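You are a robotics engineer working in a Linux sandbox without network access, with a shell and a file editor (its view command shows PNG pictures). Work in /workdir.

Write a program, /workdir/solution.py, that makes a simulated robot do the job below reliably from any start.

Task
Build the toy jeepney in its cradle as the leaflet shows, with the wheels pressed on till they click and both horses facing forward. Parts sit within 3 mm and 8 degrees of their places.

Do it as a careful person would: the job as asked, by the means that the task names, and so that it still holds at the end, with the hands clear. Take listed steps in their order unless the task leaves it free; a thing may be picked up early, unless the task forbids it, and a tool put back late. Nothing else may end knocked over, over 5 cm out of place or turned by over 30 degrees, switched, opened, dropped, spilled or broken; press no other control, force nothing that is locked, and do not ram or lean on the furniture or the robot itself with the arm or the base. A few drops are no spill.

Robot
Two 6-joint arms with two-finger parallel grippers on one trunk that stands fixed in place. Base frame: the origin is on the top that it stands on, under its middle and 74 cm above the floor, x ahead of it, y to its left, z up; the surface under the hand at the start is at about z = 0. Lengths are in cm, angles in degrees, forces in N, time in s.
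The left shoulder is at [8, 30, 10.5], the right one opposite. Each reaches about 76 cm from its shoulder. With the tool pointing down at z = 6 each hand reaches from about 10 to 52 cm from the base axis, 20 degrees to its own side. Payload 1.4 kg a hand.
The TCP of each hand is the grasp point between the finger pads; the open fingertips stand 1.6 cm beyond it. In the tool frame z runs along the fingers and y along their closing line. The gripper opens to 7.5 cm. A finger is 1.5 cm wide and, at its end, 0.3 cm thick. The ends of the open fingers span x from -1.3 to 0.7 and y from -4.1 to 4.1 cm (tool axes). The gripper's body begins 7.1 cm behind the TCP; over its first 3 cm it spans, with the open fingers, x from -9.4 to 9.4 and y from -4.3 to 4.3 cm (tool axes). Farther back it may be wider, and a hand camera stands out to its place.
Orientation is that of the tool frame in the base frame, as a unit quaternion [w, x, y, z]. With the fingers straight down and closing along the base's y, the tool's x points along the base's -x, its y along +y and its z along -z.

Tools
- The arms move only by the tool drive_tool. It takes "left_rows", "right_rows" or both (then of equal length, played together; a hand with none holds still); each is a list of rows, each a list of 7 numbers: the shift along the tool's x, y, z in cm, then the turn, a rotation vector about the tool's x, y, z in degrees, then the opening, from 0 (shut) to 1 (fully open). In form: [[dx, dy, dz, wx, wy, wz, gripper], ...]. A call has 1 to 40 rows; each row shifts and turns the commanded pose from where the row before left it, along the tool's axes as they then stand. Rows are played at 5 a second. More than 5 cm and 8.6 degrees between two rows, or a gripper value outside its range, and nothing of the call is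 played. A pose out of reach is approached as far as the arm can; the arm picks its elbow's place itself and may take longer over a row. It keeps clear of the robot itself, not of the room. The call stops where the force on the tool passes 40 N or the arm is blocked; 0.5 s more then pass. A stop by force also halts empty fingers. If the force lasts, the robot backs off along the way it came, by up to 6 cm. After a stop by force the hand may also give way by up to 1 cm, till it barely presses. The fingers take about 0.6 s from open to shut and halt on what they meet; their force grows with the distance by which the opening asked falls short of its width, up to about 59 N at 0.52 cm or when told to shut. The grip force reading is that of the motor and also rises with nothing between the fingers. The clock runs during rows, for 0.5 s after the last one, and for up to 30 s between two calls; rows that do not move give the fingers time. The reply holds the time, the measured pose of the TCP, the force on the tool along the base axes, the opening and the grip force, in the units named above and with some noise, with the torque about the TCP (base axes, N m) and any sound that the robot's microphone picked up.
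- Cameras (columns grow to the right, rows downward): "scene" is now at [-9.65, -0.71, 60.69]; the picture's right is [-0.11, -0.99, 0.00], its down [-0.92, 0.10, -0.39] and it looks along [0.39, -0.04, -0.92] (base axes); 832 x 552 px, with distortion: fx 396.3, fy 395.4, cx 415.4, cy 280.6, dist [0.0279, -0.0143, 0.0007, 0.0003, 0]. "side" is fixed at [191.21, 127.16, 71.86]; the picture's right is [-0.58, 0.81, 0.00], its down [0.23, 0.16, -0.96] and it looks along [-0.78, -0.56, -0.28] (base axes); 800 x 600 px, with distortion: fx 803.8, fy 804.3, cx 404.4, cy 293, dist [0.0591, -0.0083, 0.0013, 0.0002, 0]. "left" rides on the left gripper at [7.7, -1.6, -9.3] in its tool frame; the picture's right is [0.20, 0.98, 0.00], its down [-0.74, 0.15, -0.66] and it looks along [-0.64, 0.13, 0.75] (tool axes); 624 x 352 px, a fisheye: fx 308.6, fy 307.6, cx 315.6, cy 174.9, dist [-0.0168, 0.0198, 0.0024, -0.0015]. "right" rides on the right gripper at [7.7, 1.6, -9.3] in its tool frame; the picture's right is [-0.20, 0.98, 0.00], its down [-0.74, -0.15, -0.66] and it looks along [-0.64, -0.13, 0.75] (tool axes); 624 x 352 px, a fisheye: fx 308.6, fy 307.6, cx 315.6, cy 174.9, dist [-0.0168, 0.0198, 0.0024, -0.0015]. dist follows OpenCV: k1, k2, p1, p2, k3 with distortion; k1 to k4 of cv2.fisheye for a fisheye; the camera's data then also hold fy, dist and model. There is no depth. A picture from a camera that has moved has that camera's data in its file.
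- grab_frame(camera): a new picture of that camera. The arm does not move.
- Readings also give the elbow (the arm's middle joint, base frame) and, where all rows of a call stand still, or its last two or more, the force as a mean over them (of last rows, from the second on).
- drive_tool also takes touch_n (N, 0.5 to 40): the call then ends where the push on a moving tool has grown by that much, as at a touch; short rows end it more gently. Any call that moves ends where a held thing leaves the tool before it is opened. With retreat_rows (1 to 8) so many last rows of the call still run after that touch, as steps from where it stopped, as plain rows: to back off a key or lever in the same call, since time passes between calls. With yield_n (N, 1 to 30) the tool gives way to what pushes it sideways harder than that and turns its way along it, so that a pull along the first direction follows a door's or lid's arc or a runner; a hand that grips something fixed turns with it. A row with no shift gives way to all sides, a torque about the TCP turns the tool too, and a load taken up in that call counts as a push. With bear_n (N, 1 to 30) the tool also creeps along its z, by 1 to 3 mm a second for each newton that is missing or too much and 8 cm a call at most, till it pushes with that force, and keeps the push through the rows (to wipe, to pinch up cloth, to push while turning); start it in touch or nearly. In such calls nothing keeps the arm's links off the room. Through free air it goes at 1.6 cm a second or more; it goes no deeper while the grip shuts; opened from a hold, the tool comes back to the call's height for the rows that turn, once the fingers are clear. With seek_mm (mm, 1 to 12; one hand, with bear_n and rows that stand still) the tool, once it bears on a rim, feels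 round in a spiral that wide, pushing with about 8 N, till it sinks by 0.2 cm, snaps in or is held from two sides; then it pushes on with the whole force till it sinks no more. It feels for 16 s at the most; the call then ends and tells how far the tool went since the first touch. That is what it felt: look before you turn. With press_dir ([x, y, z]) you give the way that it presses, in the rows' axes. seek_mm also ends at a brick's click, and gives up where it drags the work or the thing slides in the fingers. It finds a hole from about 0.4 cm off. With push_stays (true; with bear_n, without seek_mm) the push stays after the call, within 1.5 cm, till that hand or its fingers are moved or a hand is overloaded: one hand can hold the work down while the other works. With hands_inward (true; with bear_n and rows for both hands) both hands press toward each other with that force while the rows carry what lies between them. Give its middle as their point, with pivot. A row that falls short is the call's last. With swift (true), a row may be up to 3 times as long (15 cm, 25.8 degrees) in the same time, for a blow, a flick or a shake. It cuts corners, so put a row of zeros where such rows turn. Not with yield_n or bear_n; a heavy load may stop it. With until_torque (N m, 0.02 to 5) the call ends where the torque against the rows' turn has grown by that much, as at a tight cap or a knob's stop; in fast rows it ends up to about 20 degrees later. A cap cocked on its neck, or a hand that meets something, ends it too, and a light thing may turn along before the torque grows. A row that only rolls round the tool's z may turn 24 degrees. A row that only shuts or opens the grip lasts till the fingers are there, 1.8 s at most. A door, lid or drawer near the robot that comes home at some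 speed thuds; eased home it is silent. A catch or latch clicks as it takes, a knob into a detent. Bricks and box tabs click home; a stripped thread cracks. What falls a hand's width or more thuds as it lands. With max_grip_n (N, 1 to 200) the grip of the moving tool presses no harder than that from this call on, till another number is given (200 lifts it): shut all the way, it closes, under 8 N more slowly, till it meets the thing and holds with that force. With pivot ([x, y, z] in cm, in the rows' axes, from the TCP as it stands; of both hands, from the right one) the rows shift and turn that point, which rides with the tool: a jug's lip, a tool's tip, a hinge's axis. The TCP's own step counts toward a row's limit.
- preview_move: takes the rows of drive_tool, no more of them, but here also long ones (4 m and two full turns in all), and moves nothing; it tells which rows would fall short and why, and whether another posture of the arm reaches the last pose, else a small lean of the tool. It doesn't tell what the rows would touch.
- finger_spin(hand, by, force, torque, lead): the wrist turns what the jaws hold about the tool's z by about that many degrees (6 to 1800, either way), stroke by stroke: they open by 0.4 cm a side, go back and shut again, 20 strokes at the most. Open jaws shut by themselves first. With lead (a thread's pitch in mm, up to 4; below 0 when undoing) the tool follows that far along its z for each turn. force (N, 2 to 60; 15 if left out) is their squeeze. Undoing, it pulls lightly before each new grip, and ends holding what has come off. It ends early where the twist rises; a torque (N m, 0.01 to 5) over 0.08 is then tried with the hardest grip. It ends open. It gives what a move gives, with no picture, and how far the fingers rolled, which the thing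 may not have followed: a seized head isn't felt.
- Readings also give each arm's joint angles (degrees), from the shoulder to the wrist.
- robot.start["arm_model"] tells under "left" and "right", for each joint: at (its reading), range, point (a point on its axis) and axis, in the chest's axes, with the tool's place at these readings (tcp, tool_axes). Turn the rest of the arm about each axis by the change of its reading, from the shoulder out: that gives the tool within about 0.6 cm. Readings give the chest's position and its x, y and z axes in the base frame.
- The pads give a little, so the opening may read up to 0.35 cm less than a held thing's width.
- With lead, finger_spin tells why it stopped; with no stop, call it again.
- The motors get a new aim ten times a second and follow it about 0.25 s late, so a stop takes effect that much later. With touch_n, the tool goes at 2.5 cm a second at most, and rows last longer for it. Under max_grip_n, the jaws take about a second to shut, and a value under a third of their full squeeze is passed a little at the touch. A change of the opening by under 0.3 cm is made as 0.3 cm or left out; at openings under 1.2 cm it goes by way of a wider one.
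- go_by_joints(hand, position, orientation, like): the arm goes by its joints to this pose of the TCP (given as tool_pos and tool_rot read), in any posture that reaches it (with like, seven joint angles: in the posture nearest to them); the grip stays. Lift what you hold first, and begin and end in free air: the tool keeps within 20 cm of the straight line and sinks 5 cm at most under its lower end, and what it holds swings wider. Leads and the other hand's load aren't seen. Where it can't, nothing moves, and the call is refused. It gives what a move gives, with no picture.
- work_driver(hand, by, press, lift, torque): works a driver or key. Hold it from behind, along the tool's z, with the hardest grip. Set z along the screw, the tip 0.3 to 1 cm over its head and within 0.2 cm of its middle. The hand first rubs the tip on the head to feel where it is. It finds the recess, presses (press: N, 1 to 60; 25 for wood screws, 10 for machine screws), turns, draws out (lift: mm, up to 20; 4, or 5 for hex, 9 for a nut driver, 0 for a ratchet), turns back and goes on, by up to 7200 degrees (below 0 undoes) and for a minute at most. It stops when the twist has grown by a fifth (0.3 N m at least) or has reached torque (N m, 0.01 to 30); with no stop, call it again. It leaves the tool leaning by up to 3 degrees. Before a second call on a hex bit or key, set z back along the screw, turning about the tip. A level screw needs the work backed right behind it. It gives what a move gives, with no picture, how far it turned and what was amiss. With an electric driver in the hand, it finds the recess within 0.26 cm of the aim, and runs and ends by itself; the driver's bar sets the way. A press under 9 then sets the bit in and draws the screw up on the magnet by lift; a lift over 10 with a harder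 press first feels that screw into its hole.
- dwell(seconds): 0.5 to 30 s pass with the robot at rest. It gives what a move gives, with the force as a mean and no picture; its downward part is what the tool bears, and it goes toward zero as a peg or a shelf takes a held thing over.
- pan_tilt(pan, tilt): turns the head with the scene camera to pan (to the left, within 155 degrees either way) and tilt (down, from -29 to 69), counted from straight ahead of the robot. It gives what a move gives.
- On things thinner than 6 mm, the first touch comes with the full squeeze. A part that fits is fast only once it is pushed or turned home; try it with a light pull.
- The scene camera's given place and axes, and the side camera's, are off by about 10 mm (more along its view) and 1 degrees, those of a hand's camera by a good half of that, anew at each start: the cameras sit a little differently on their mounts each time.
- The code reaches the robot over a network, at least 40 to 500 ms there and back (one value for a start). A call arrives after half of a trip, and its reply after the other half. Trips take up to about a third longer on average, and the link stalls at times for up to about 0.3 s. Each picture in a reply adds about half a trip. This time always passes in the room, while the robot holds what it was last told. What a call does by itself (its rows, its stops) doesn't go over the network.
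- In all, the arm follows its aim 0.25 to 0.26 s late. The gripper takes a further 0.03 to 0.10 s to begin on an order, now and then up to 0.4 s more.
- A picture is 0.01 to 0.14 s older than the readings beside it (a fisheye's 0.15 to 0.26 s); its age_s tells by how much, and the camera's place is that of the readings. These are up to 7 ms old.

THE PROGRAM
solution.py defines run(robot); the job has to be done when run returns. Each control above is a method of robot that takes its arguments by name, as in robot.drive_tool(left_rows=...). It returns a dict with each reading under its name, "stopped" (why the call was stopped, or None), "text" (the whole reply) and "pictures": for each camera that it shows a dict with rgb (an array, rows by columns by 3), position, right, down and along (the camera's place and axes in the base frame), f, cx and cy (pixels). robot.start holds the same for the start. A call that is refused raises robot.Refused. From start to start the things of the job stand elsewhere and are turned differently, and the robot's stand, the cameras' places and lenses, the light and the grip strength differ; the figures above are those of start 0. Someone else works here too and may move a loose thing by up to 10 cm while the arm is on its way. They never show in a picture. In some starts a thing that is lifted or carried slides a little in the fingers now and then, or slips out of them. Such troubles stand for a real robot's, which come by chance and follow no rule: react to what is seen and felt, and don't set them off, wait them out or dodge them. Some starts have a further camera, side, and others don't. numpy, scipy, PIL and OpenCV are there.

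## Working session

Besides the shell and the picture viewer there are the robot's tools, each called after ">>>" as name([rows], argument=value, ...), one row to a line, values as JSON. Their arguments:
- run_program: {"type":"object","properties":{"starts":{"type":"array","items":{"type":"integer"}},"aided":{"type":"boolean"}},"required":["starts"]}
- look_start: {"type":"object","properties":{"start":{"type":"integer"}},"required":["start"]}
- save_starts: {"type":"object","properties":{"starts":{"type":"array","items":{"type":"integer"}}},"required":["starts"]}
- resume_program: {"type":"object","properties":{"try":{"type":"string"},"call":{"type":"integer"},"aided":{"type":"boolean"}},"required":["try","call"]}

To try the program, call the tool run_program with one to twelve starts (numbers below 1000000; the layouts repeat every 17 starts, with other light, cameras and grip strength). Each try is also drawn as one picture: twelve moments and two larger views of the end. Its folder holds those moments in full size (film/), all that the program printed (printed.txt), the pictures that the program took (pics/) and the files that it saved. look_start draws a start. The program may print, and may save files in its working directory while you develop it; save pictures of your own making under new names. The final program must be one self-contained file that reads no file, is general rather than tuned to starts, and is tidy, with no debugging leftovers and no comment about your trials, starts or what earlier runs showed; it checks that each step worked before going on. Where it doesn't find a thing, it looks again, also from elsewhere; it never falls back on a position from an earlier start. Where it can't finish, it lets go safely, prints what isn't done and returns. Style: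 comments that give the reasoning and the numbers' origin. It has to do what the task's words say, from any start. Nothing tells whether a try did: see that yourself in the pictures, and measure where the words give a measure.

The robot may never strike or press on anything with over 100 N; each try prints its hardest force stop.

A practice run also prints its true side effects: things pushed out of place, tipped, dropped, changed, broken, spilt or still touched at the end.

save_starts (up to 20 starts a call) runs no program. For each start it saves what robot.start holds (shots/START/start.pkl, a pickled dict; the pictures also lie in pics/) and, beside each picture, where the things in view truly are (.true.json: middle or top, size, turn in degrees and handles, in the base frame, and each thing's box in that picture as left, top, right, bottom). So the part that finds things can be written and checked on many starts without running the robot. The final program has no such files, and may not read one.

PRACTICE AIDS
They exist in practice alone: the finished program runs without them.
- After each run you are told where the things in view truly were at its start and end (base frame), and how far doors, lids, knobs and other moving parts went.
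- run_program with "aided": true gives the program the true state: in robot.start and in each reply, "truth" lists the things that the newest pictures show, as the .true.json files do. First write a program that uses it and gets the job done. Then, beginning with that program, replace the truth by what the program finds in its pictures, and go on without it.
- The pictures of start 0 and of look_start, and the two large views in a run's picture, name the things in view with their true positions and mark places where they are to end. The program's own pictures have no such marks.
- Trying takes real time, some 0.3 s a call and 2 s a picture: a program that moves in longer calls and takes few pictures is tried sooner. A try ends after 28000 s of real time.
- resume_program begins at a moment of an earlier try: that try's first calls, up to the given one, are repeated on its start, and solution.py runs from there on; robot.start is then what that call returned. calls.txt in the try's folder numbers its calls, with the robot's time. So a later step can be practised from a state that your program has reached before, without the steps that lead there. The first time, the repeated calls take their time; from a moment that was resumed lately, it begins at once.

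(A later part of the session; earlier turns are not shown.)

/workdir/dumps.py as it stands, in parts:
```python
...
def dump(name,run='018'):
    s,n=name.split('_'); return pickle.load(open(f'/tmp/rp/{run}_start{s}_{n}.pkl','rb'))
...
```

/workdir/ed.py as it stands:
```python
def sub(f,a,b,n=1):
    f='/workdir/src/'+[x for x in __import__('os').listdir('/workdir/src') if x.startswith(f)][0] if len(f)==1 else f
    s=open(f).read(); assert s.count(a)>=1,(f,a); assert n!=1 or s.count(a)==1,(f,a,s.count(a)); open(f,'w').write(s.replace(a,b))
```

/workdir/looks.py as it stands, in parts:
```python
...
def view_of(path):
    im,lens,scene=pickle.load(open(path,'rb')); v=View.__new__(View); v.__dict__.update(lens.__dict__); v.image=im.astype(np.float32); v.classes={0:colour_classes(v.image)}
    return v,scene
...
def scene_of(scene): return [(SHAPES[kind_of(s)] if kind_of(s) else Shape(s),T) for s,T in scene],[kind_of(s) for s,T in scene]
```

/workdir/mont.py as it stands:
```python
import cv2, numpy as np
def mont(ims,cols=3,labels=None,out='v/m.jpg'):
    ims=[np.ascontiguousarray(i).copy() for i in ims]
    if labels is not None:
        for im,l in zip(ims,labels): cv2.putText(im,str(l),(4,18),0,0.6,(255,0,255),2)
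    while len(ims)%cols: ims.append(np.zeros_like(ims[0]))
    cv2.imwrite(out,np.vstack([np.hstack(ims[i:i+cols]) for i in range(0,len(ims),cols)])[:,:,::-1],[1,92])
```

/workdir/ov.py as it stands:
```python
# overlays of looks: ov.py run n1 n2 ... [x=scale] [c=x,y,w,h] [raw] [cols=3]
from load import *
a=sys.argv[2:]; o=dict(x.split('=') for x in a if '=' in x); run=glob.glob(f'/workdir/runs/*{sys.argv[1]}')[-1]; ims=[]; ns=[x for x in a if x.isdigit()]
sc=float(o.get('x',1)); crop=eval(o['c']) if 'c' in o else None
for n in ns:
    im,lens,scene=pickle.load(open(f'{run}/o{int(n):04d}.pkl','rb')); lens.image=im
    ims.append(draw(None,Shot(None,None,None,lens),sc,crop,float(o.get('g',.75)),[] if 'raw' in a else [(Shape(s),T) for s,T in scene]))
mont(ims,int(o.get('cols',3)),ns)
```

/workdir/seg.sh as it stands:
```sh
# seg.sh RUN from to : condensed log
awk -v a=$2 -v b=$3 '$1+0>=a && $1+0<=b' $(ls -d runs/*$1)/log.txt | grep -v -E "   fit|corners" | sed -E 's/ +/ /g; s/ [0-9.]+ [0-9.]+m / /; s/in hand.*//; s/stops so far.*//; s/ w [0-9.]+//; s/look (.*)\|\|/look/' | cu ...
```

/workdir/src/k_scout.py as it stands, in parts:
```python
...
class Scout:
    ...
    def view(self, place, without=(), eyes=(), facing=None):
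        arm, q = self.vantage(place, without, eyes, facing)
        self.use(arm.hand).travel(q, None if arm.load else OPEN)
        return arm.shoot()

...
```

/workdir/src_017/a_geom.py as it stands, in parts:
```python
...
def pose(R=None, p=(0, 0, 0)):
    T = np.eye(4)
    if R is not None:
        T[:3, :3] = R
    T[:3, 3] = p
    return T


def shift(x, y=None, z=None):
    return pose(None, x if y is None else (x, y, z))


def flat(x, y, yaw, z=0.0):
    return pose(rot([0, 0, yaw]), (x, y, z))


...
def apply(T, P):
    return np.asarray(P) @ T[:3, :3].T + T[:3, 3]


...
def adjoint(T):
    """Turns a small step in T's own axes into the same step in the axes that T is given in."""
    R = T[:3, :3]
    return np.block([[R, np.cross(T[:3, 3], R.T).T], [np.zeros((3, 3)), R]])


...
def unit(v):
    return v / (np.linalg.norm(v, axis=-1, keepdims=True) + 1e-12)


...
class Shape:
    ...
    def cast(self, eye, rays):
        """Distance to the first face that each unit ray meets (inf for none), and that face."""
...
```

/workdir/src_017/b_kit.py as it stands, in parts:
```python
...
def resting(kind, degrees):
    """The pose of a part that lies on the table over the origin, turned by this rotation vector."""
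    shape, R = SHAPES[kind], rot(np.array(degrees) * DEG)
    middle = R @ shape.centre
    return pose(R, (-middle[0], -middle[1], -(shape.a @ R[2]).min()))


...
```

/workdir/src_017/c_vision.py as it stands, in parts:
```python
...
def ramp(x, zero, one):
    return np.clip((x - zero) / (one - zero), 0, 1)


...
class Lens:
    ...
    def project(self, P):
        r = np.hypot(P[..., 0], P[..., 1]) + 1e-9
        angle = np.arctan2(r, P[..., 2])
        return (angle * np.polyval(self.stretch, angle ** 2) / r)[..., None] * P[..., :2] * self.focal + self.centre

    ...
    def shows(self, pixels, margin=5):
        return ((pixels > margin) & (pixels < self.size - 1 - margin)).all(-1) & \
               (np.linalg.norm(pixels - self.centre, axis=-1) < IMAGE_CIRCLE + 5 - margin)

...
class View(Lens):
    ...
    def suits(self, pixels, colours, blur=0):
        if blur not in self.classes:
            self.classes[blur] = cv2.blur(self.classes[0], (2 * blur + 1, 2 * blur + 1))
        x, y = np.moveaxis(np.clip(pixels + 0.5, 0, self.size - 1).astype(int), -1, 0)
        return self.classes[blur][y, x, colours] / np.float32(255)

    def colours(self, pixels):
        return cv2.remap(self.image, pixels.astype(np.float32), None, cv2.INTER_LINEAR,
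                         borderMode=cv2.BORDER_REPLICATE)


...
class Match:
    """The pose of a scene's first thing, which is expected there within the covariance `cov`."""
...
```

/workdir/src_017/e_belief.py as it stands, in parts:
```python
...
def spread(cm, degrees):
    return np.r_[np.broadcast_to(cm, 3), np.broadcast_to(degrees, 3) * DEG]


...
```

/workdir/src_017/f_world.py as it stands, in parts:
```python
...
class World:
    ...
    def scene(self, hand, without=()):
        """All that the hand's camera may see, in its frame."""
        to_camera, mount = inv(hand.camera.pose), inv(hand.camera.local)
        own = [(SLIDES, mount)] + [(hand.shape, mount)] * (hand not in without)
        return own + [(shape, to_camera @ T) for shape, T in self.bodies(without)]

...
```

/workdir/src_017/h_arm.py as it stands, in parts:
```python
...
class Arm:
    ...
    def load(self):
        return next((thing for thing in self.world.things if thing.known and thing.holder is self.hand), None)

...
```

```bash
cd /workdir && cat zm.py looks.py; sed -n 55,97p src/c_vision.py; bash seg.sh 018_start144 380 432 170 | grep -v " rows " | head -70
```

```text
# zm.py RUN x y z from to [r=] [x=] : crops around a place in all pictures
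from load import *
from rec import rec
a=sys.argv[2:]; o=dict(x.split('=') for x in a if '=' in x); P=np.array(a[:3],float); n0,n1=map(int,a[3:5]); r_=int(o.get('r',40)); sc=float(o.get('x',3))
run,L=rec(sys.argv[1]); ims=[];ls=[]
for n in range(n0,min(n1+1,len(L))):
    for p in L[n][2].get('pictures',{}).values():
        X=np.array([p['right'],p['down'],p['along']])@(P-p['position']); l=Lens(p); u=l.project(X)
        if l.shows(u,5) and np.linalg.norm(X)<float(o.get('d',45)):
            im=cv2.getRectSubPix(p['rgb'],(2*r_,2*r_),tuple(map(float,u))); ims.append(cv2.resize(im,None,fx=sc,fy=sc,interpolation=cv2.INTER_CUBIC)); ls.append(f'{n} d{np.linalg.norm(X):.0f}')
mont(ims[:int(o.get('n',15))],int(o.get('cols',5)),ls); print(ls)
from load import *
def view_of(path):
    im,lens,scene=pickle.load(open(path,'rb')); v=View.__new__(View); v.__dict__.update(lens.__dict__); v.image=im.astype(np.float32); v.classes={0:colour_classes(v.image)}
    return v,scene
def kind_of(solids):
    for k,s in SHAPES.items():
        if len(s.solids)==len(solids) and np.allclose(s.solids[0][0].shape,solids[0][0].shape) and np.allclose(s.solids[0][0],solids[0][0],atol=.02): return k
def scene_of(scene): return [(SHAPES[kind_of(s)] if kind_of(s) else Shape(s),T) for s,T in scene],[kind_of(s) for s,T in scene]
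        r = np.hypot(P[..., 0], P[..., 1]) + 1e-9
        angle = np.arctan2(r, P[..., 2])
        return (angle * np.polyval(self.stretch, angle ** 2) / r)[..., None] * P[..., :2] * self.focal + self.centre

    def rays(self, pixels):
        u = (pixels - self.centre) / self.focal
        angle = r = np.linalg.norm(u, axis=-1) + 1e-9
        for _ in range(3):
            angle = r / np.polyval(self.stretch, angle ** 2)
        return np.concatenate([u * (np.sin(angle) / r)[..., None], np.cos(angle)[..., None]], -1)

    def shows(self, pixels, margin=5):
        return ((pixels > margin) & (pixels < self.size - 1 - margin)).all(-1) & \
               (np.linalg.norm(pixels - self.centre, axis=-1) < IMAGE_CIRCLE + 5 - margin)

    def flow(self, T, P):
        """How the pixels of a body's points P move with a small step of its pose T."""
        seen = apply(T, P)
        shifts = np.stack([self.project(seen + 1e-3 * axis) - self.project(seen) for axis in T[:3, :3].T], -1) * 1e3
        return np.concatenate([shifts, np.cross(P[:, None], shifts)], -1)


class View(Lens):
    """A picture whose colour cast and exposure have been set right by the table. A camera keeps its
    cast, so `tints` gathers the table's colour in all its pictures."""

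    def __init__(self, picture, tints):
        super().__init__(picture)
        spots = cv2.GaussianBlur(picture["rgb"], (0, 0), 2)[::4, ::4].reshape(-1, 3) + 1.0
        pixels = np.stack(np.meshgrid(*(np.arange(0, n, 4) for n in self.size)), -1).reshape(-1, 2)
        rays = self.rays(pixels) @ np.array([picture["right"], picture["down"], picture["along"]])
        x, y, _ = (picture["position"] + rays * picture["position"][2] / np.maximum(-rays[:, 2:], 1e-3)).T
        # Right in front of the robot, what is pale and lit is table or paper; the table is greener.
        pale = spots[(abs(x - 25) < 20) & (abs(y) < 45) & (spots.min(1) > 0.7 * spots.max(1)) & (abs(spots[:, 1] - 170) < 80)]
        if len(pale) > 1000:
            lit = (pale / pale[:, 1:2])[pale[:, 1] >= np.percentile(pale[:, 1], 40)]
            tints.append(np.median(lit[lit.sum(1) <= np.median(lit.sum(1))], axis=0))
        balance = TABLE_TINT / np.median(tints or [TABLE_TINT], axis=0)
        red, green, blue = (spots * balance).T
        table = green[(green > 1.03 * np.maximum(red, blue)) & (green < 1.3 * red) & (green > 70)]
        gain = np.clip(200 / np.percentile(table, 80), 0.75, 1.35) if len(table) > 100 else 1
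        self.image = (picture["rgb"] * gain * balance).astype(np.float32)
        self.classes = {0: colour_classes(self.image)}
 380 look true -13.8 -31.2 1.1 yaw 153 err -5.08 2.06 2.06
 382 gripped 0.0 of 0.58 off 0.09 0.12 0.09 | -0.2 0.1 -0.1
 384 look true -13.8 -31.2 1.1 yaw 153 err -5.09 2.06 2.06
 384 SETBACK the fingers did not close on the horse
 386 look hand 0.80/0.3/904, chassis! 0.06/0.6/37 
 388 look true -13.8 -31.2 1.1 yaw 153 err 32.30 8.46 -0.75
 390 look hand 0.72/0.2/862, right board 0.96/1.5/313 
 392 look hand 0.74/0.4/669 
 395 look hand 0.75/0.5/693 
 398 look true -13.8 -31.2 1.1 yaw 153 err -0.97 0.10 -0.03
 400 look hand 0.66/0.3/860, chassis! 0.33/1.8/303, bonnet 0.56/0.7/227, wheel! 0.20/0.5/60, right board 0.92/2.5/595 
 403 look hand 0.78/0.3/896, chassis 0.37/1.7/182 
 405 look hand 0.60/0.5/785 
 409 look hand 0.84/0.3/895 
 411 look hand 0.81/0.5/722 
 414 look hand 0.47/0.4/942 
 417 look hand 0.60/0.3/887, bonnet 0.41/1.9/520, chassis! 0.26/0.9/365, windscreen! 0.28/2.0/174, sign 0.57/1.3/111, wheel! 0.15/0.6/91, wheel 0.73/0.3/77, right board 0
 420 look hand 0.66/0.3/933, chassis 0.49/1.3/503, right board 0.70/3.0/1024 
 422 look hand 0.74/0.2/808, right board 0.78/2.3/191 
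 426 look hand 0.72/0.3/671 
 430 look hand 0.66/0.3/948 
```

```bash
cd /workdir && export OMP_NUM_THREADS=1 OPENBLAS_NUM_THREADS=1; python zm.py 018_start144 11.4 1.1 1.1 370 432 r=45 x=3 d=50 && cp v/m.jpg v/m1.jpg; python zm.py 018_start128 21.5 37.7 1.6 495 535 r=45 x=3 d=50; sed -n 1,54p src/c_vision.py
```

```text
['376 d26', '378 d23', '380 d20', '384 d22', '386 d25', '390 d25', '392 d33', '395 d34', '398 d26', '400 d26', '403 d35', '409 d29', '411 d45']
['501 d41', '503 d35', '505 d28', '509 d35', '513 d40', '523 d34', '525 d50', '529 d25', '532 d44']


# ----------------------------------------------------------------------------------------------
# Pictures. A thing's pose is found by laying the edges of its shape on those in a hand camera's
# picture. A "scene" is a list of (shape, pose in the camera's frame), the thing sought first.
# ----------------------------------------------------------------------------------------------
QUARTER_TURN = np.array([[0.0, 1], [-1, 0]])
IMAGE_CIRCLE = 325      # px; the fisheye's picture is black outside this radius
TABLE_TINT = np.array([0.895, 1, 0.905])     # the pale green of the table, with no colour cast


def ramp(x, zero, one):
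    return np.clip((x - zero) / (one - zero), 0, 1)


def colour_classes(image):
    """How well each pixel suits each colour class, for a picture with the table at 200."""
    image = cv2.GaussianBlur(image, (0, 0), 0.6) + 4
    hue, sat, val = cv2.split(cv2.cvtColor(image, cv2.COLOR_RGB2HSV))

    def near(centre, inner, outer):
        return ramp(np.abs((hue - centre + 180) % 360 - 180), outer, inner)
    dark = ramp(val, 135, 85) * ramp(sat * val, 32, 18)
    classes = {TABLE: near(120, 45, 70) * ramp(sat, 0.5, 0.35) * ramp(val, 45, 90),
               BLACK: dark, FINGER: dark, LIGHT: 1 - dark, ANY: np.full_like(val, 0.5),
               CHROME: 0.25 + 0.45 * ramp(val, 60, 130) * ramp(sat, 0.5, 0.25),
               WOOD: np.maximum(near(34, 7, 16) * ramp(sat, 0.22, 0.38) * ramp(val, 25, 50) * ramp(sat, 0.95, 0.75),
                                near(40, 16, 26) * ramp(sat, 0.35, 0.5) * ramp(val, 12, 24) * ramp(val, 70, 50)),   # in the shade
               RED: near(2, 12, 22) * ramp(sat, 0.25, 0.45) * ramp(val, 25, 50),
               YELLOW: near(44, 9, 16) * ramp(sat, 0.3, 0.55) * ramp(val, 35, 70),
               DECAL: near(22, 28, 36) * ramp(sat, 0.45, 0.7) * ramp(val, 25, 50),
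               BLUE: near(222, 20, 35) * ramp(sat, 0.15, 0.35) * ramp(val, 15, 35),
               GREEN: near(135, 25, 40) * ramp(sat, 0.3, 0.48) * ramp(val, 10, 24),
               PAPER: near(30, 45, 70) * ramp(sat, 0.36, 0.26) * ramp(val, 85, 120)}
    # The sign is yellow, but its face pales under the lamps and turns olive in the shade.
    # Blurred edges of wood give thin stripes of such colours too.
    faded = np.maximum(near(49, 7, 14) * ramp(sat, 0.1, 0.16) * ramp(val, 150, 200),
                       near(56, 9, 17) * ramp(sat, 0.28, 0.42) * ramp(val, 35, 70))
    classes[CREAM] = np.maximum(classes[YELLOW], cv2.morphologyEx(faded, cv2.MORPH_OPEN, np.ones((3, 3))))
    # Chrome on the table mirrors the table. It shows only by differing from the table round it.
    weight = classes[TABLE][..., None] ** 4 + np.float32(1e-3)
    around = cv2.blur(image * weight, (65, 65)) / cv2.blur(weight, (65, 65))[..., None]
    odd = 0.85 * ramp(np.linalg.norm(image - around, axis=2) / np.linalg.norm(around, axis=2), 0.08, 0.2)
    classes[GLINT], classes[BARE] = 0.15 + odd, classes[TABLE] * (1 - odd)
    return (255 * np.stack([classes[c] for c in sorted(classes)], -1)).astype(np.uint8)


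class Lens:
    def __init__(self, picture):
        self.size = np.array(picture["rgb"].shape[1::-1])
        self.focal, self.centre = np.array([picture["f"], picture["fy"]]), np.array([picture["cx"], picture["cy"]])
        self.stretch = np.r_[np.asarray(picture["dist"])[::-1], 1]

    def project(self, P):
```

View /workdir/v/m1.jpg

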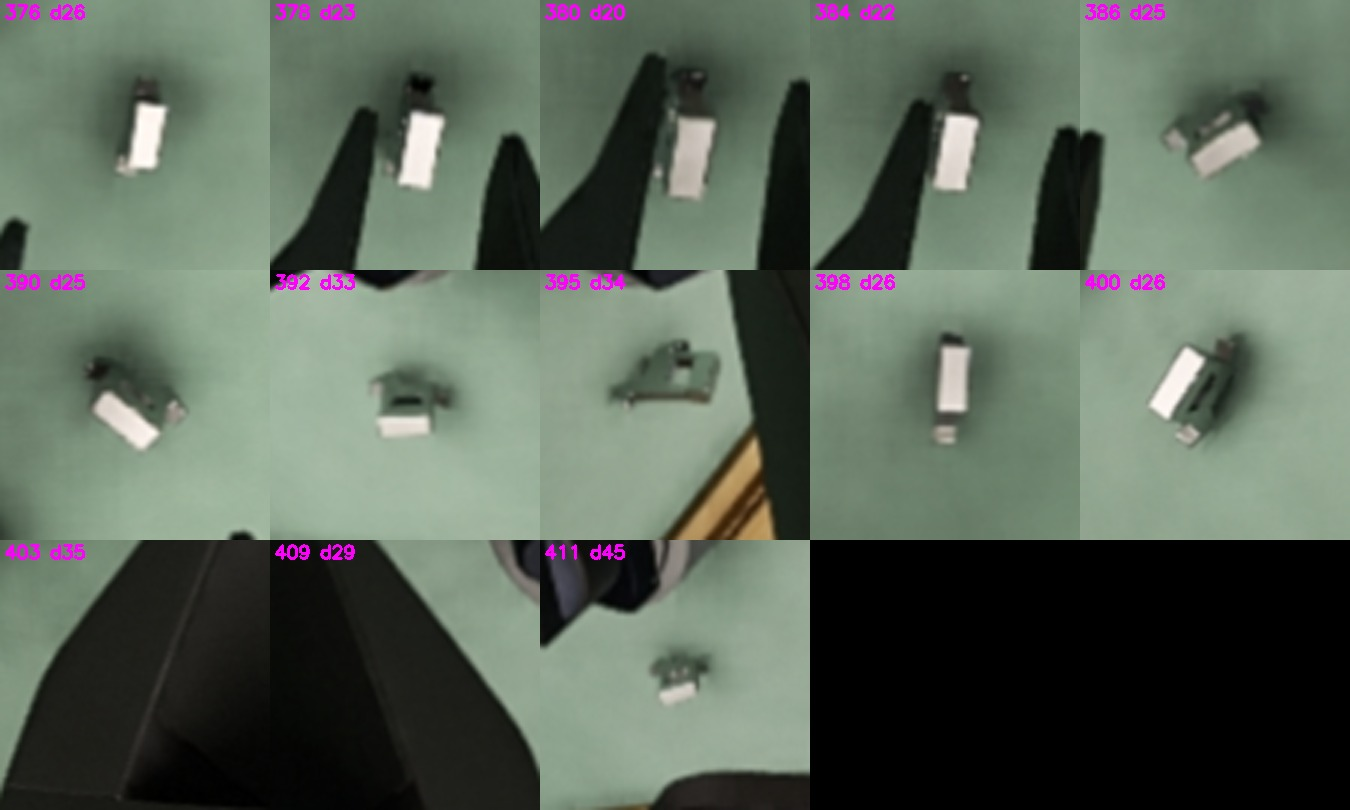

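View /workdir/v/m.jpg

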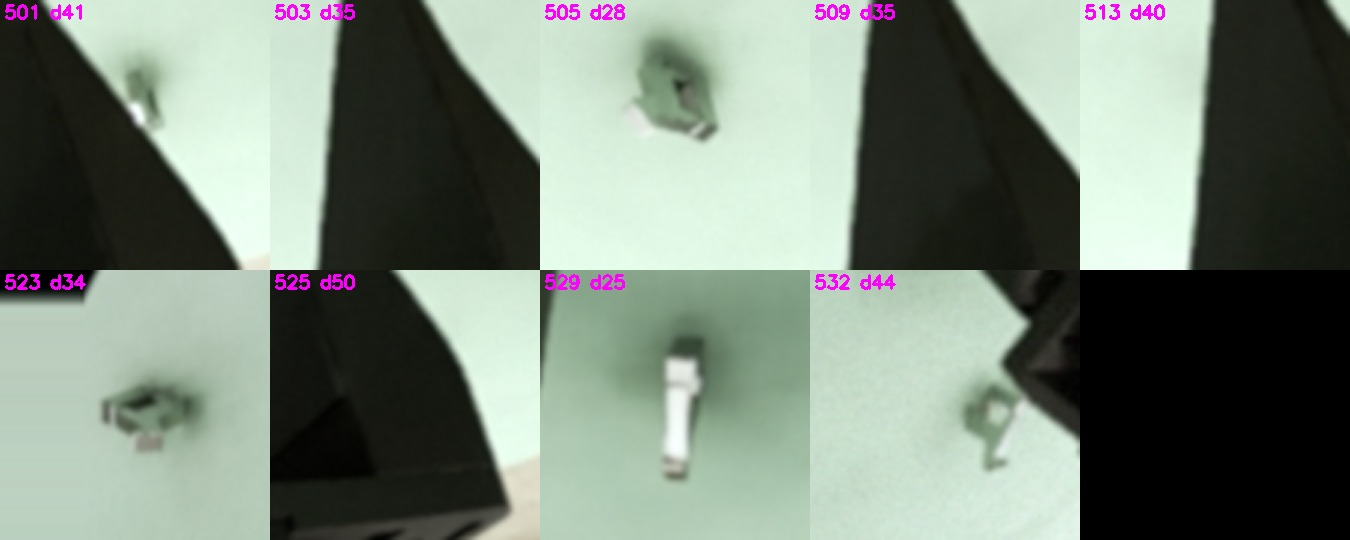

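```bash
cd /workdir && export OMP_NUM_THREADS=1 OPENBLAS_NUM_THREADS=1; cp -r src /tmp/src_fk; (SRC=/tmp/src_fk python fake.py 8 > /tmp/fk8.txt 2>&1 &) ; cat load.py | head -12; cat > t108.py <<'E'
# presence of chrome against the table
from looks import *
def pres(view,scene):
    shape,T=scene[0]
    P = apply(T, shape.centre + (shape.hi.max(0) - shape.centre) * np.random.default_rng(0).uniform(-0.9, 0.9, (400, 3)))
    P = P[view.shows(view.project(P)) & (P[:, 2] > 1)]
    if len(P)<60: return None
    (_, who, own, _), behind = cast(scene, unit(P)), cast(scene[1:], unit(P))[2]
    px=view.project(P); use=(who==0)&(behind==TABLE)
    if use.sum()<60: return None
    return np.mean((view.suits(px,GLINT)>np.maximum(view.suits(px,BARE)-.1,.3))[use]),use.sum()
for d in sorted(glob.glob('runs/018_*')):
    out=[]
    for f in sorted(glob.glob(d+'/o*.pkl'))[-75:]:
        im,lens,sc=pickle.load(open(f,'rb')); sc,kinds=scene_of(sc); v=None
        for i,k in enumerate(kinds):
            if k=='horse' and 13<np.linalg.norm(sc[i][1][:3,3])<30 and lens.shows(lens.project(sc[i][1][:3,3])):
                v=v or view_of(f)[0]; r=pres(v,[sc[i]]+sc[:i]+sc[i+1:])
                if r: out.append((r[0],f[-8:-4]))
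    print(d[5:],len(out),' '.join(f'{n}:{p:.2f}' for p,n in sorted(out)[:9]),flush=True)
E
python t108.py
```

```text
import glob,pickle,time,os,sys
TR={'print':False,'log':[]}
def trace(what,*a):
    if 'hook' in TR: TR['hook'](what,*a)
for f in sorted(glob.glob('/workdir/'+os.environ.get('SRC','src')+'/*.py')): exec(compile(open(f).read(),f,'exec'))
np.set_printoptions(precision=2,suppress=True,linewidth=170)
from mont import mont
def draw(world,shot,scale=1,crop=None,gam=.8,scene=None):
    if scene is None:
        shot.hand.stand_at(shot.q,shot.width); scene=world.scene(shot.hand)
    im=cv2.resize((255*np.clip(shot.view.image/255.,0,1)**gam).astype(np.uint8),None,fx=scale,fy=scale,interpolation=cv2.INTER_CUBIC)
    for j in range(len(scene)):
018_start124 19 0400:0.86 0419:0.87 0403:0.91 0527:0.91 0481:0.92 0522:0.95 0398:0.96 0570:0.96 0564:0.96
018_start127 21 0355:0.50 0198:0.86 0190:0.90 0401:0.90 0409:0.93 0378:0.94 0376:0.94 0256:0.94 0382:0.94
018_start128 15 0541:0.16 0424:0.83 0511:0.87 0513:0.88 0501:0.89 0420:0.90 0456:0.91 0515:0.95 0503:0.95
018_start134 13 0414:0.57 0469:0.78 0479:0.85 0395:0.86 0400:0.89 0472:0.89 0477:0.90 0472:0.90 0392:0.90
018_start135 17 0500:0.70 0515:0.81 0454:0.88 0322:0.89 0519:0.90 0496:0.91 0515:0.91 0525:0.94 0494:0.94
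018_start136 14 0031:0.64 0033:0.78 0145:0.89 0046:0.93 0208:0.96 0050:0.97 0073:0.97 0025:0.97 0029:0.97
018_start137 21 0502:0.69 0521:0.86 0506:0.93 0539:0.93 0370:0.96 0518:0.96 0409:0.96 0346:0.97 0542:0.97
018_start141 15 0405:0.51 0459:0.78 0313:0.87 0459:0.90 0451:0.92 0293:0.93 0412:0.94 0295:0.95 0372:0.95
018_start144 15 0376:0.02 0378:0.23 0384:0.25 0380:0.30 0398:0.79 0314:0.87 0250:0.87 0363:0.89 0388:0.95
018_start145 14 0441:0.79 0467:0.91 0401:0.93 0467:0.93 0405:0.93 0469:0.94 0424:0.95 0473:0.96 0428:0.98
018_start146 19 0337:0.13 0341:0.41 0382:0.64 0399:0.85 0404:0.85 0404:0.86 0399:0.87 0411:0.90 0408:0.92
018_start152 17 0416:0.75 0251:0.89 0447:0.89 0384:0.90 0396:0.92 0443:0.92 0424:0.93 0420:0.95 0400:0.95
```

```bash
cd /workdir && export OMP_NUM_THREADS=1 OPENBLAS_NUM_THREADS=1; bash seg.sh 018_start146 333 345 230 | grep -v " rows "; python ov.py 018_start146 337 341 x=1 cols=2
```

```text
 333 look true -3.8 0.1 12.9 yaw -181 err -0.07 -0.01 -0.07
 333 LEFT sign -0.14 0.05 -0.02 | 0.4 3.4 -0.1
 333 MOVE horse left cost 0.6 grip -0.30 0.00 2.82 | 0.0 170.0 0.0 skew 0 0 0 to bonnet
 335 look true 11.8 -26.0 2.6 yaw -92 err 0.12 -0.07 -0.10
 337 look true 11.8 -26.0 2.6 yaw -92 err 0.12 -0.05 -0.10
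 339 gripped 0.5 of 0.58 off 0.01 -0.08 -0.12 | 0.1 -0.1 0.4
 341 look true 11.7 -26.1 3.9 yaw -93 err 0.16 -0.03 -0.09
 343 look true -11.0 -1.8 12.6 yaw 0 err 0.02 -0.08 -0.15
 345 look true -10.8 -1.5 11.1 yaw 0 err 0.03 -0.03 -0.07
```

View /workdir/v/m.jpg

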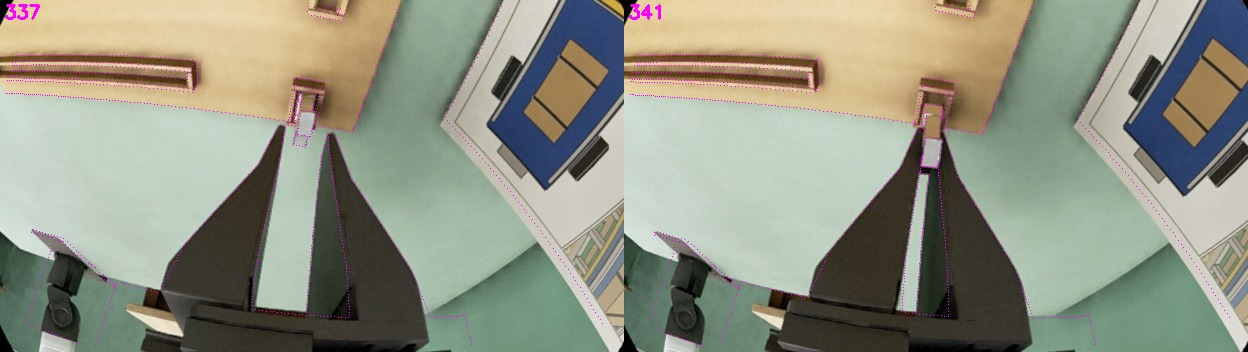

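```bash
cd /workdir && export OMP_NUM_THREADS=1 OPENBLAS_NUM_THREADS=1; python - <<'E'
from ed import sub
sub('c','''    This needs no sharp edges. It is a half if too little shows to tell: chrome takes any colour,
    and in the hand's shadow all colours may be as dark as black."""''','''    This needs no sharp edges. It is a half if too little shows to tell: chrome takes any colour,
    unless it has bare table all round, and in the hand's shadow all colours may be as dark as black."""''')
sub('c','''    pixels = view.project(P)
    telling =''','''    if (shape.colour == CHROME).all() and np.sum(behind[who == 0] == TABLE) > 0.8 * np.sum(who == 0):
        own[own == CHROME] = GLINT
    pixels = view.project(P)
    telling =''')
E
(python fake.py 15 "steps=[7,12,13]" > /tmp/fk15.txt 2>&1 &); sleep 200; cat /tmp/fk8.txt /tmp/fk15.txt; tail -2 /tmp/fk/8/log.txt | cut -c1-200
```

```text
Traceback (most recent call last):
  File "/workdir/fake.py", line 2, in <module>
    from devrun import *
  File "/workdir/devrun.py", line 2, in <module>
    import load,pickle,time,os,traceback
  File "/workdir/load.py", line 6, in <module>
    np.set_printoptions(precision=2,suppress=True,linewidth=170)
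    ^^
NameError: name 'np' is not defined
15 MISSING wheel,wheel,bench,panel,wheel,wheel,bench,panel,windscreen,roof,sign 31s robot 166s rss 328MB 
 344  483.4   3.9m l rows 11  lag -0.00 0.04 0.01 | -0.1 -0.2 0.1 F 0 0 0 w 7.5  
END real 233.17557454109192 cpu 443.41156714
```

```bash
cd /workdir && export OMP_NUM_THREADS=1 OPENBLAS_NUM_THREADS=1; (python fake.py 8 > /tmp/fk8.txt 2>&1 &); python fake.py 5 > /tmp/fk5.txt 2>&1; sleep 20; cat /tmp/fk8.txt /tmp/fk5.txt; grep -h "SETBACK" /tmp/fk/8/log.txt /tmp/fk/5/log.txt | cut -c1-150
```

```text
The jeepney is built.
8 OK 103s robot 472s rss 318MB 
The jeepney is built.
5 OK 126s robot 740s rss 335MB 405:HIT bonnet -0.3 | 423:HIT bonnet -1.6
```

```bash
cd /workdir && export OMP_NUM_THREADS=1 OPENBLAS_NUM_THREADS=1; cat > t109.py <<'E'
# joint fit of a fallen horse
from looks import *
import itertools
CASES={'144':((11.4,1.1),[386,390,392,395,398,400]),'128':((21.5,37.7),[505,523,529,532])}
def views(run,ns):
    out=[]
    for n in ns:
        v,sc=view_of(f'runs/018_start{run}/o{n:04d}.pkl'); sc,kinds=scene_of(sc)
        Tp=next(T for s,T in sc if len(s.solids)==len(POLE.solids) and abs(s.radius-POLE.radius)<1e-6)
        cam=inv(Tp); v.up=cam[2,:3]; out.append((v,cam,[x for x,k in zip(sc,kinds) if k!='horse']))
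    return out
if __name__=='__main__':
  sh=SHAPES['horse']; rng=np.random.default_rng(0); turns=[(0,0,0),*TUMBLED['horse']]
  for run,(place,ns) in CASES.items():
    V=views(run,ns); t0=time.time(); res=[]
    for turn in turns:
        rest=resting('horse',turn)
        for yaw in np.arange(0,360,20):
            T=flat(*place,yaw*DEG)@rest; own=adjoint(pose(T[:3,:3].T)); cov=own@np.diag(spread((.5,.5,.15),(1,1,8))**2)@own.T
            ms=[Match(v,[(sh,inv(cam)@T)]+oth,cov) for v,cam,oth in V]
            res.append((sum(m.amount for m in ms),turn,yaw,[m.score for m in ms],[m.length for m in ms]))
    print(run,time.time()-t0)
    for r in sorted(res,key=lambda r:-r[0])[:8]: print(f'{r[0]:.0f}',r[1],r[2],np.array(r[3]),np.array(r[4]).round())
E
python t109.py
```

```text
144 14.867076873779297
32 (0, 140, 0) 300 [0.19 0.39 0.34 0.53 0.   0.42] [65. 58. 49. 51.  0. 55.]
28 (0, 140, 0) 280 [0.22 0.2  0.44 0.55 0.   0.46] [62. 64. 49. 54.  0. 34.]
25 (0, 0, 0) 300 [0.37 0.27 0.37 0.29 0.   0.39] [56. 67. 53. 60.  0. 60.]
21 (0, 0, 0) 280 [0.39 0.24 0.38 0.25 0.   0.38] [56. 69. 48. 60.  0. 62.]
21 (0, 69, 0) 120 [0.3  0.26 0.44 0.24 0.   0.38] [61. 62. 48. 62.  0. 60.]
18 (0, -105, 0) 100 [0.24 0.31 0.33 0.4  0.   0.3 ] [60. 49. 52. 57.  0. 53.]
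15 (0, 0, 0) 100 [0.3  0.27 0.31 0.33 0.   0.29] [71. 65. 53. 51.  0. 66.]
14 (0, 69, 0) 100 [0.26 0.26 0.41 0.22 0.   0.37] [63. 55. 52. 60.  0. 59.]
128 7.236753702163696
17 (0, -105, 0) 320 [0.33 0.4  0.36 0.  ] [57. 44. 56.  0.]
15 (0, 69, 0) 340 [0.39 0.   0.36 0.  ] [55.  0. 64.  0.]
14 (0, 0, 0) 140 [0.34 0.   0.38 0.  ] [57.  0. 66.  0.]
12 (0, 0, 0) 160 [0.33 0.   0.43 0.  ] [56.  0. 45.  0.]
9 (0, 69, 0) 320 [0.41 0.   0.   0.  ] [57.  0.  0.  0.]
9 (0, -105, 0) 340 [0.28 0.   0.38 0.  ] [67.  0. 53.  0.]
8 (0, 69, 0) 0 [0.3  0.   0.32 0.  ] [62.  0. 65.  0.]
7 (0, 69, 0) 300 [0.38 0.   0.   0.  ] [56.  0.  0.  0.]
```

```bash
cd /workdir && export OMP_NUM_THREADS=1 OPENBLAS_NUM_THREADS=1; cat > t110.py <<'E'
from t109 import *
PX=.1
def grid(eye,place,n):
    s=unit(place-eye); a=unit(np.cross(s,UP)); b=np.cross(s,a); u=np.arange(-n,n+1)*PX
    return place+u[None,:,None]*a+u[:,None,None]*b
def hp(x,s=6): return cv2.GaussianBlur(x,(0,0),.7)-cv2.GaussianBlur(x,(0,0),s)
def feat(v,cam,place,n):
    im=np.log(v.colours(v.project(apply(inv(cam),grid(cam[:3,3],place,n))))+10)
    g=im[...,1]-(im[...,0]+im[...,2])/2; l=im[...,1]; l=np.clip(l-np.median(l),-.6,.3)
    return hp(np.dstack([WG*(g-np.median(g)),l]))
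def render(sh,T,eye,place,n):
    rays=unit(grid(eye,place,n).reshape(-1,3)-eye); _,who,_,normal=cast([(sh,shift(-eye)@T)],rays)
    up=ramp(rays[:,2]-2*(rays*normal).sum(1)*normal[:,2],-.25,.05)[:,None]
    x=(who==0)[:,None]*(up*np.array([-.15*WG,.15])+(1-up)*np.array([0.02*WG,-.3]))
    return hp(x.reshape(2*n+1,2*n+1,2).astype(np.float32))
WG=float(sys.argv[1]) if len(sys.argv)>1 else 3
if __name__=='__main__':
  sh=SHAPES['horse']; turns=[(0,0,0),*TUMBLED['horse']]; ims=[]
  for run,(place,ns) in CASES.items():
    V=views(run,ns); t0=time.time(); res=[]; P=np.array([*place,1.2]); F=[feat(v,cam,P,42) for v,cam,_ in V]
    for turn in turns:
        rest=resting('horse',turn)
        for yaw in np.arange(0,360,12):
            T=flat(*place,yaw*DEG)@rest; R=[render(sh,T,cam[:3,3],P,30) for v,cam,_ in V]
            ms=[cv2.matchTemplate(f,r,cv2.TM_CCORR_NORMED).max() for f,r in zip(F,R)]
            res.append((np.mean(ms),turn,yaw,ms,R))
    print(run,time.time()-t0); res.sort(key=lambda r:-r[0]); seen=[]
    for r in res:
        if not any(r[1]==a and abs((r[2]-b+180)%360-180)<40 for a,b in seen): seen.append(r[1:3]); print(f'{r[0]:.2f}',r[1],r[2],np.array(r[3]))
        if len(seen)>4: break
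    show=lambda x:cv2.resize(np.clip(128+400*np.dstack([x[...,0],x[...,1],x[...,1]]),0,255).astype(np.uint8),None,fx=2.5,fy=2.5)
    pad=[np.zeros((85,85,2),np.float32)]*(6-len(F))
    ims+=[show(f) for f in F+pad]+[show(np.pad(r,((12,12),(12,12),(0,0)))) for r in res[0][4]]+[show(p) for p in pad]
  mont(ims,6,['']*len(ims))
E
python t110.py
```

```text
144 2.7287797927856445
0.47 (0, -105, 0) 108 [0.55 0.52 0.48 0.23 0.57 0.47]
0.45 (0, 140, 0) 288 [0.46 0.56 0.43 0.26 0.53 0.47]
0.41 (0, 69, 0) 288 [0.39 0.46 0.44 0.18 0.58 0.4 ]
0.40 (0, 0, 0) 288 [0.33 0.47 0.4  0.15 0.6  0.44]
0.40 (0, 140, 0) 108 [0.35 0.48 0.43 0.17 0.53 0.41]
128 2.2737114429473877
0.48 (0, 69, 0) 324 [0.36 0.28 0.76 0.51]
0.39 (0, 0, 0) 144 [0.33 0.23 0.67 0.32]
0.37 (0, 140, 0) 132 [0.28 0.28 0.67 0.23]
0.34 (0, 140, 0) 312 [0.18 0.29 0.59 0.31]
0.32 (0, 0, 0) 312 [0.21 0.28 0.52 0.28]
```

View /workdir/v/m.jpg

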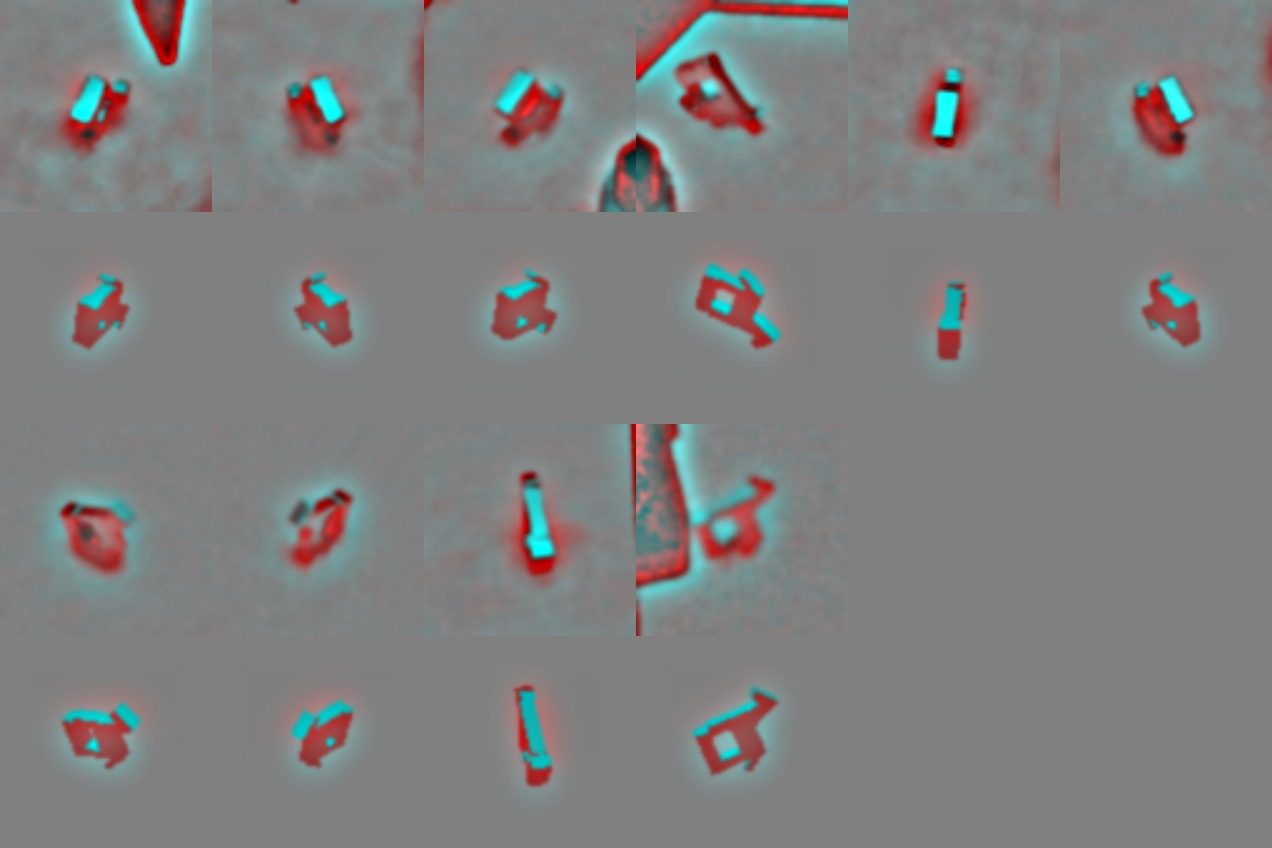

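```bash
cd /workdir && export OMP_NUM_THREADS=1 OPENBLAS_NUM_THREADS=1; cat > t111.py <<'E'
from looks import *
C=[]
for f in sorted(glob.glob('runs/018_*/o*.pkl'))+sorted(glob.glob('runs/014_*/o*.pkl')):
    try: im,lens,sc=pickle.load(open(f,'rb'))
    except Exception: continue
    sc,kinds=scene_of(sc)
    for i,k in enumerate(kinds):
        if k!='horse': continue
        T=sc[i][1]; e=inv(T)[:3,3]-(0,0,2); d=np.linalg.norm(e); c=apply(T,(0,0,2))
        if abs(e[1])/d>.55 and d<24 and lens.shows(lens.project(c),40):
            P=apply(T,np.array([(x,0,z) for x in(-.8,0,.7) for z in(1.5,2.2)]))
            if (cast(sc,unit(P))[1]==i).all(): C.append((abs(e[1])/d/d,f,T,np.sign(e[1]),d,abs(e[1])/d))
C.sort(key=lambda c:-c[0]); print(len(C)); pickle.dump(C,open('/tmp/horses.pkl','wb'))
E
python t111.py; cat > t112.py <<'E'
from looks import *
C=pickle.load(open('/tmp/horses.pkl','rb')); ims=[];ls=[];S=60
for _,f,T,s,d,c in C[:15]:
    im,lens,sc=pickle.load(open(f,'rb')); x,z=np.meshgrid(np.arange(-2.2,2.2,1/S),np.arange(4.2,-.2,-1/S))
    px=lens.project(apply(T,np.dstack([x,0*x+.29*s,z]))); o=cv2.remap(im,px.astype(np.float32),None,cv2.INTER_CUBIC); o=(255*(o/255.)**.7).astype(np.uint8)
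    sh=SHAPES['horse']
    for a,b in zip(sh.a,sh.b):
        if a[1]>0 and b[1]>0:
            for t in np.linspace(0,1,8): p=a+(b-a)*t; cv2.circle(o,(int((p[0]+2.2)*S),int((4.2-p[2])*S)),1,(255,0,255),-1)
    ims.append(o); ls.append(f'{f[14:17]} {f[-8:-4]} d{d:.0f} c{c:.2f}')
mont(ims,5,ls)
E
python t112.py
```

```text
145
```

View /workdir/v/m.jpg

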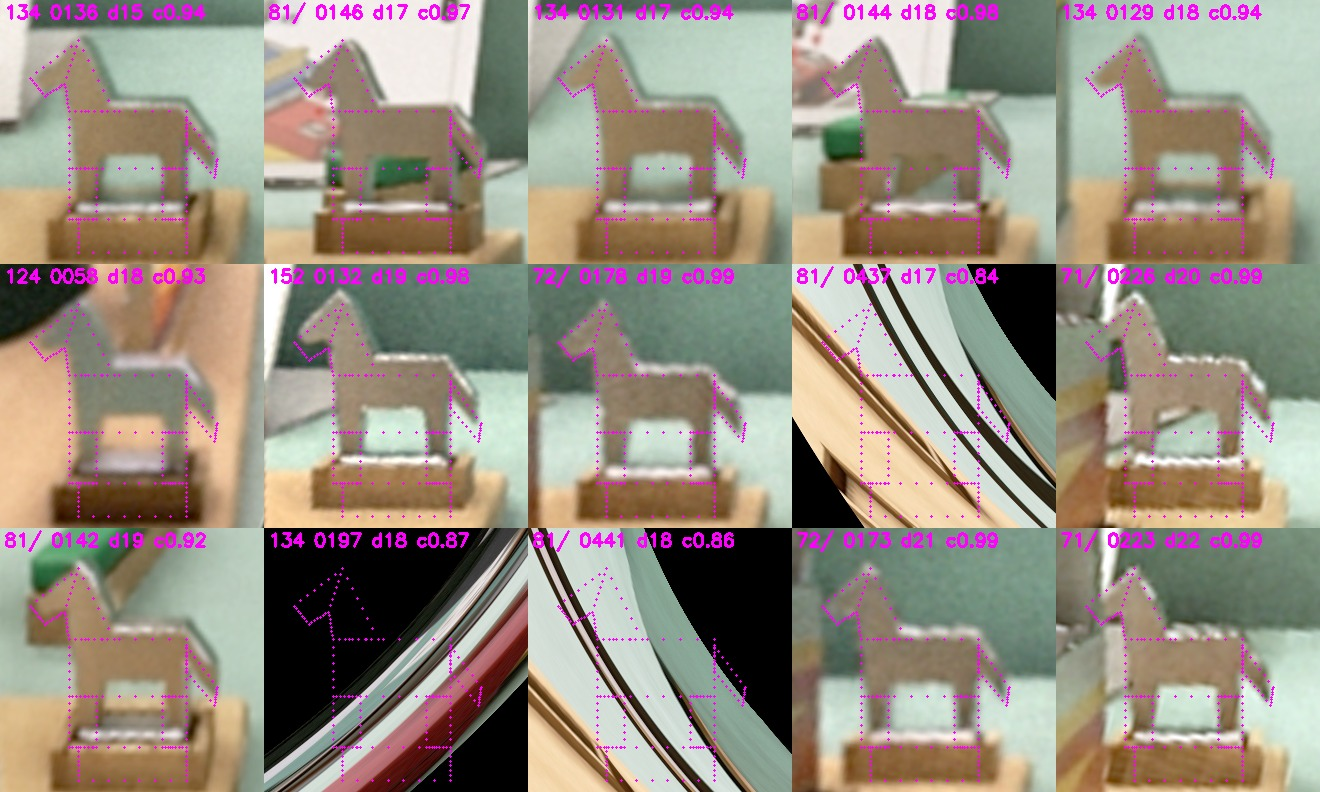

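```bash
cd /workdir && export OMP_NUM_THREADS=1 OPENBLAS_NUM_THREADS=1; cat > t112.py <<'E'
from looks import *
C=pickle.load(open('/tmp/horses.pkl','rb')); ims=[];ls=[];S=110
for _,f,T,s,d,c in [C[k] for k in (0,2,4,7,3,6)]:
    im,lens,sc=pickle.load(open(f,'rb')); x,z=np.meshgrid(np.arange(-2,2,1/S),np.arange(4,0,-1/S))
    px=lens.project(apply(T,np.dstack([x,0*x+.29*s,z]))); o=cv2.remap(im,px.astype(np.float32),None,cv2.INTER_CUBIC); o=(255*(o/255.)**.7).astype(np.uint8)
    for a in np.arange(0,4,.5):
        for b in np.arange(0,4,.5): cv2.circle(o,(int(a*S),int(b*S)),2,(0,0,255),-1)
    sh=SHAPES['horse']
    if len(sys.argv)>1:
      for a,b in zip(sh.a,sh.b):
        if a[1]>0 and b[1]>0:
            for t in np.linspace(0,1,10): p=a+(b-a)*t; cv2.circle(o,(int((p[0]+2)*S),int((4-p[2])*S)),1,(255,0,255),-1)
    ims.append(o); ls.append(f'{f[14:17]} {f[-8:-4]} '+str((inv(T)[:3,3]).round()))
mont(ims,3,ls)
E
python t112.py
```

```text
(no output)
```

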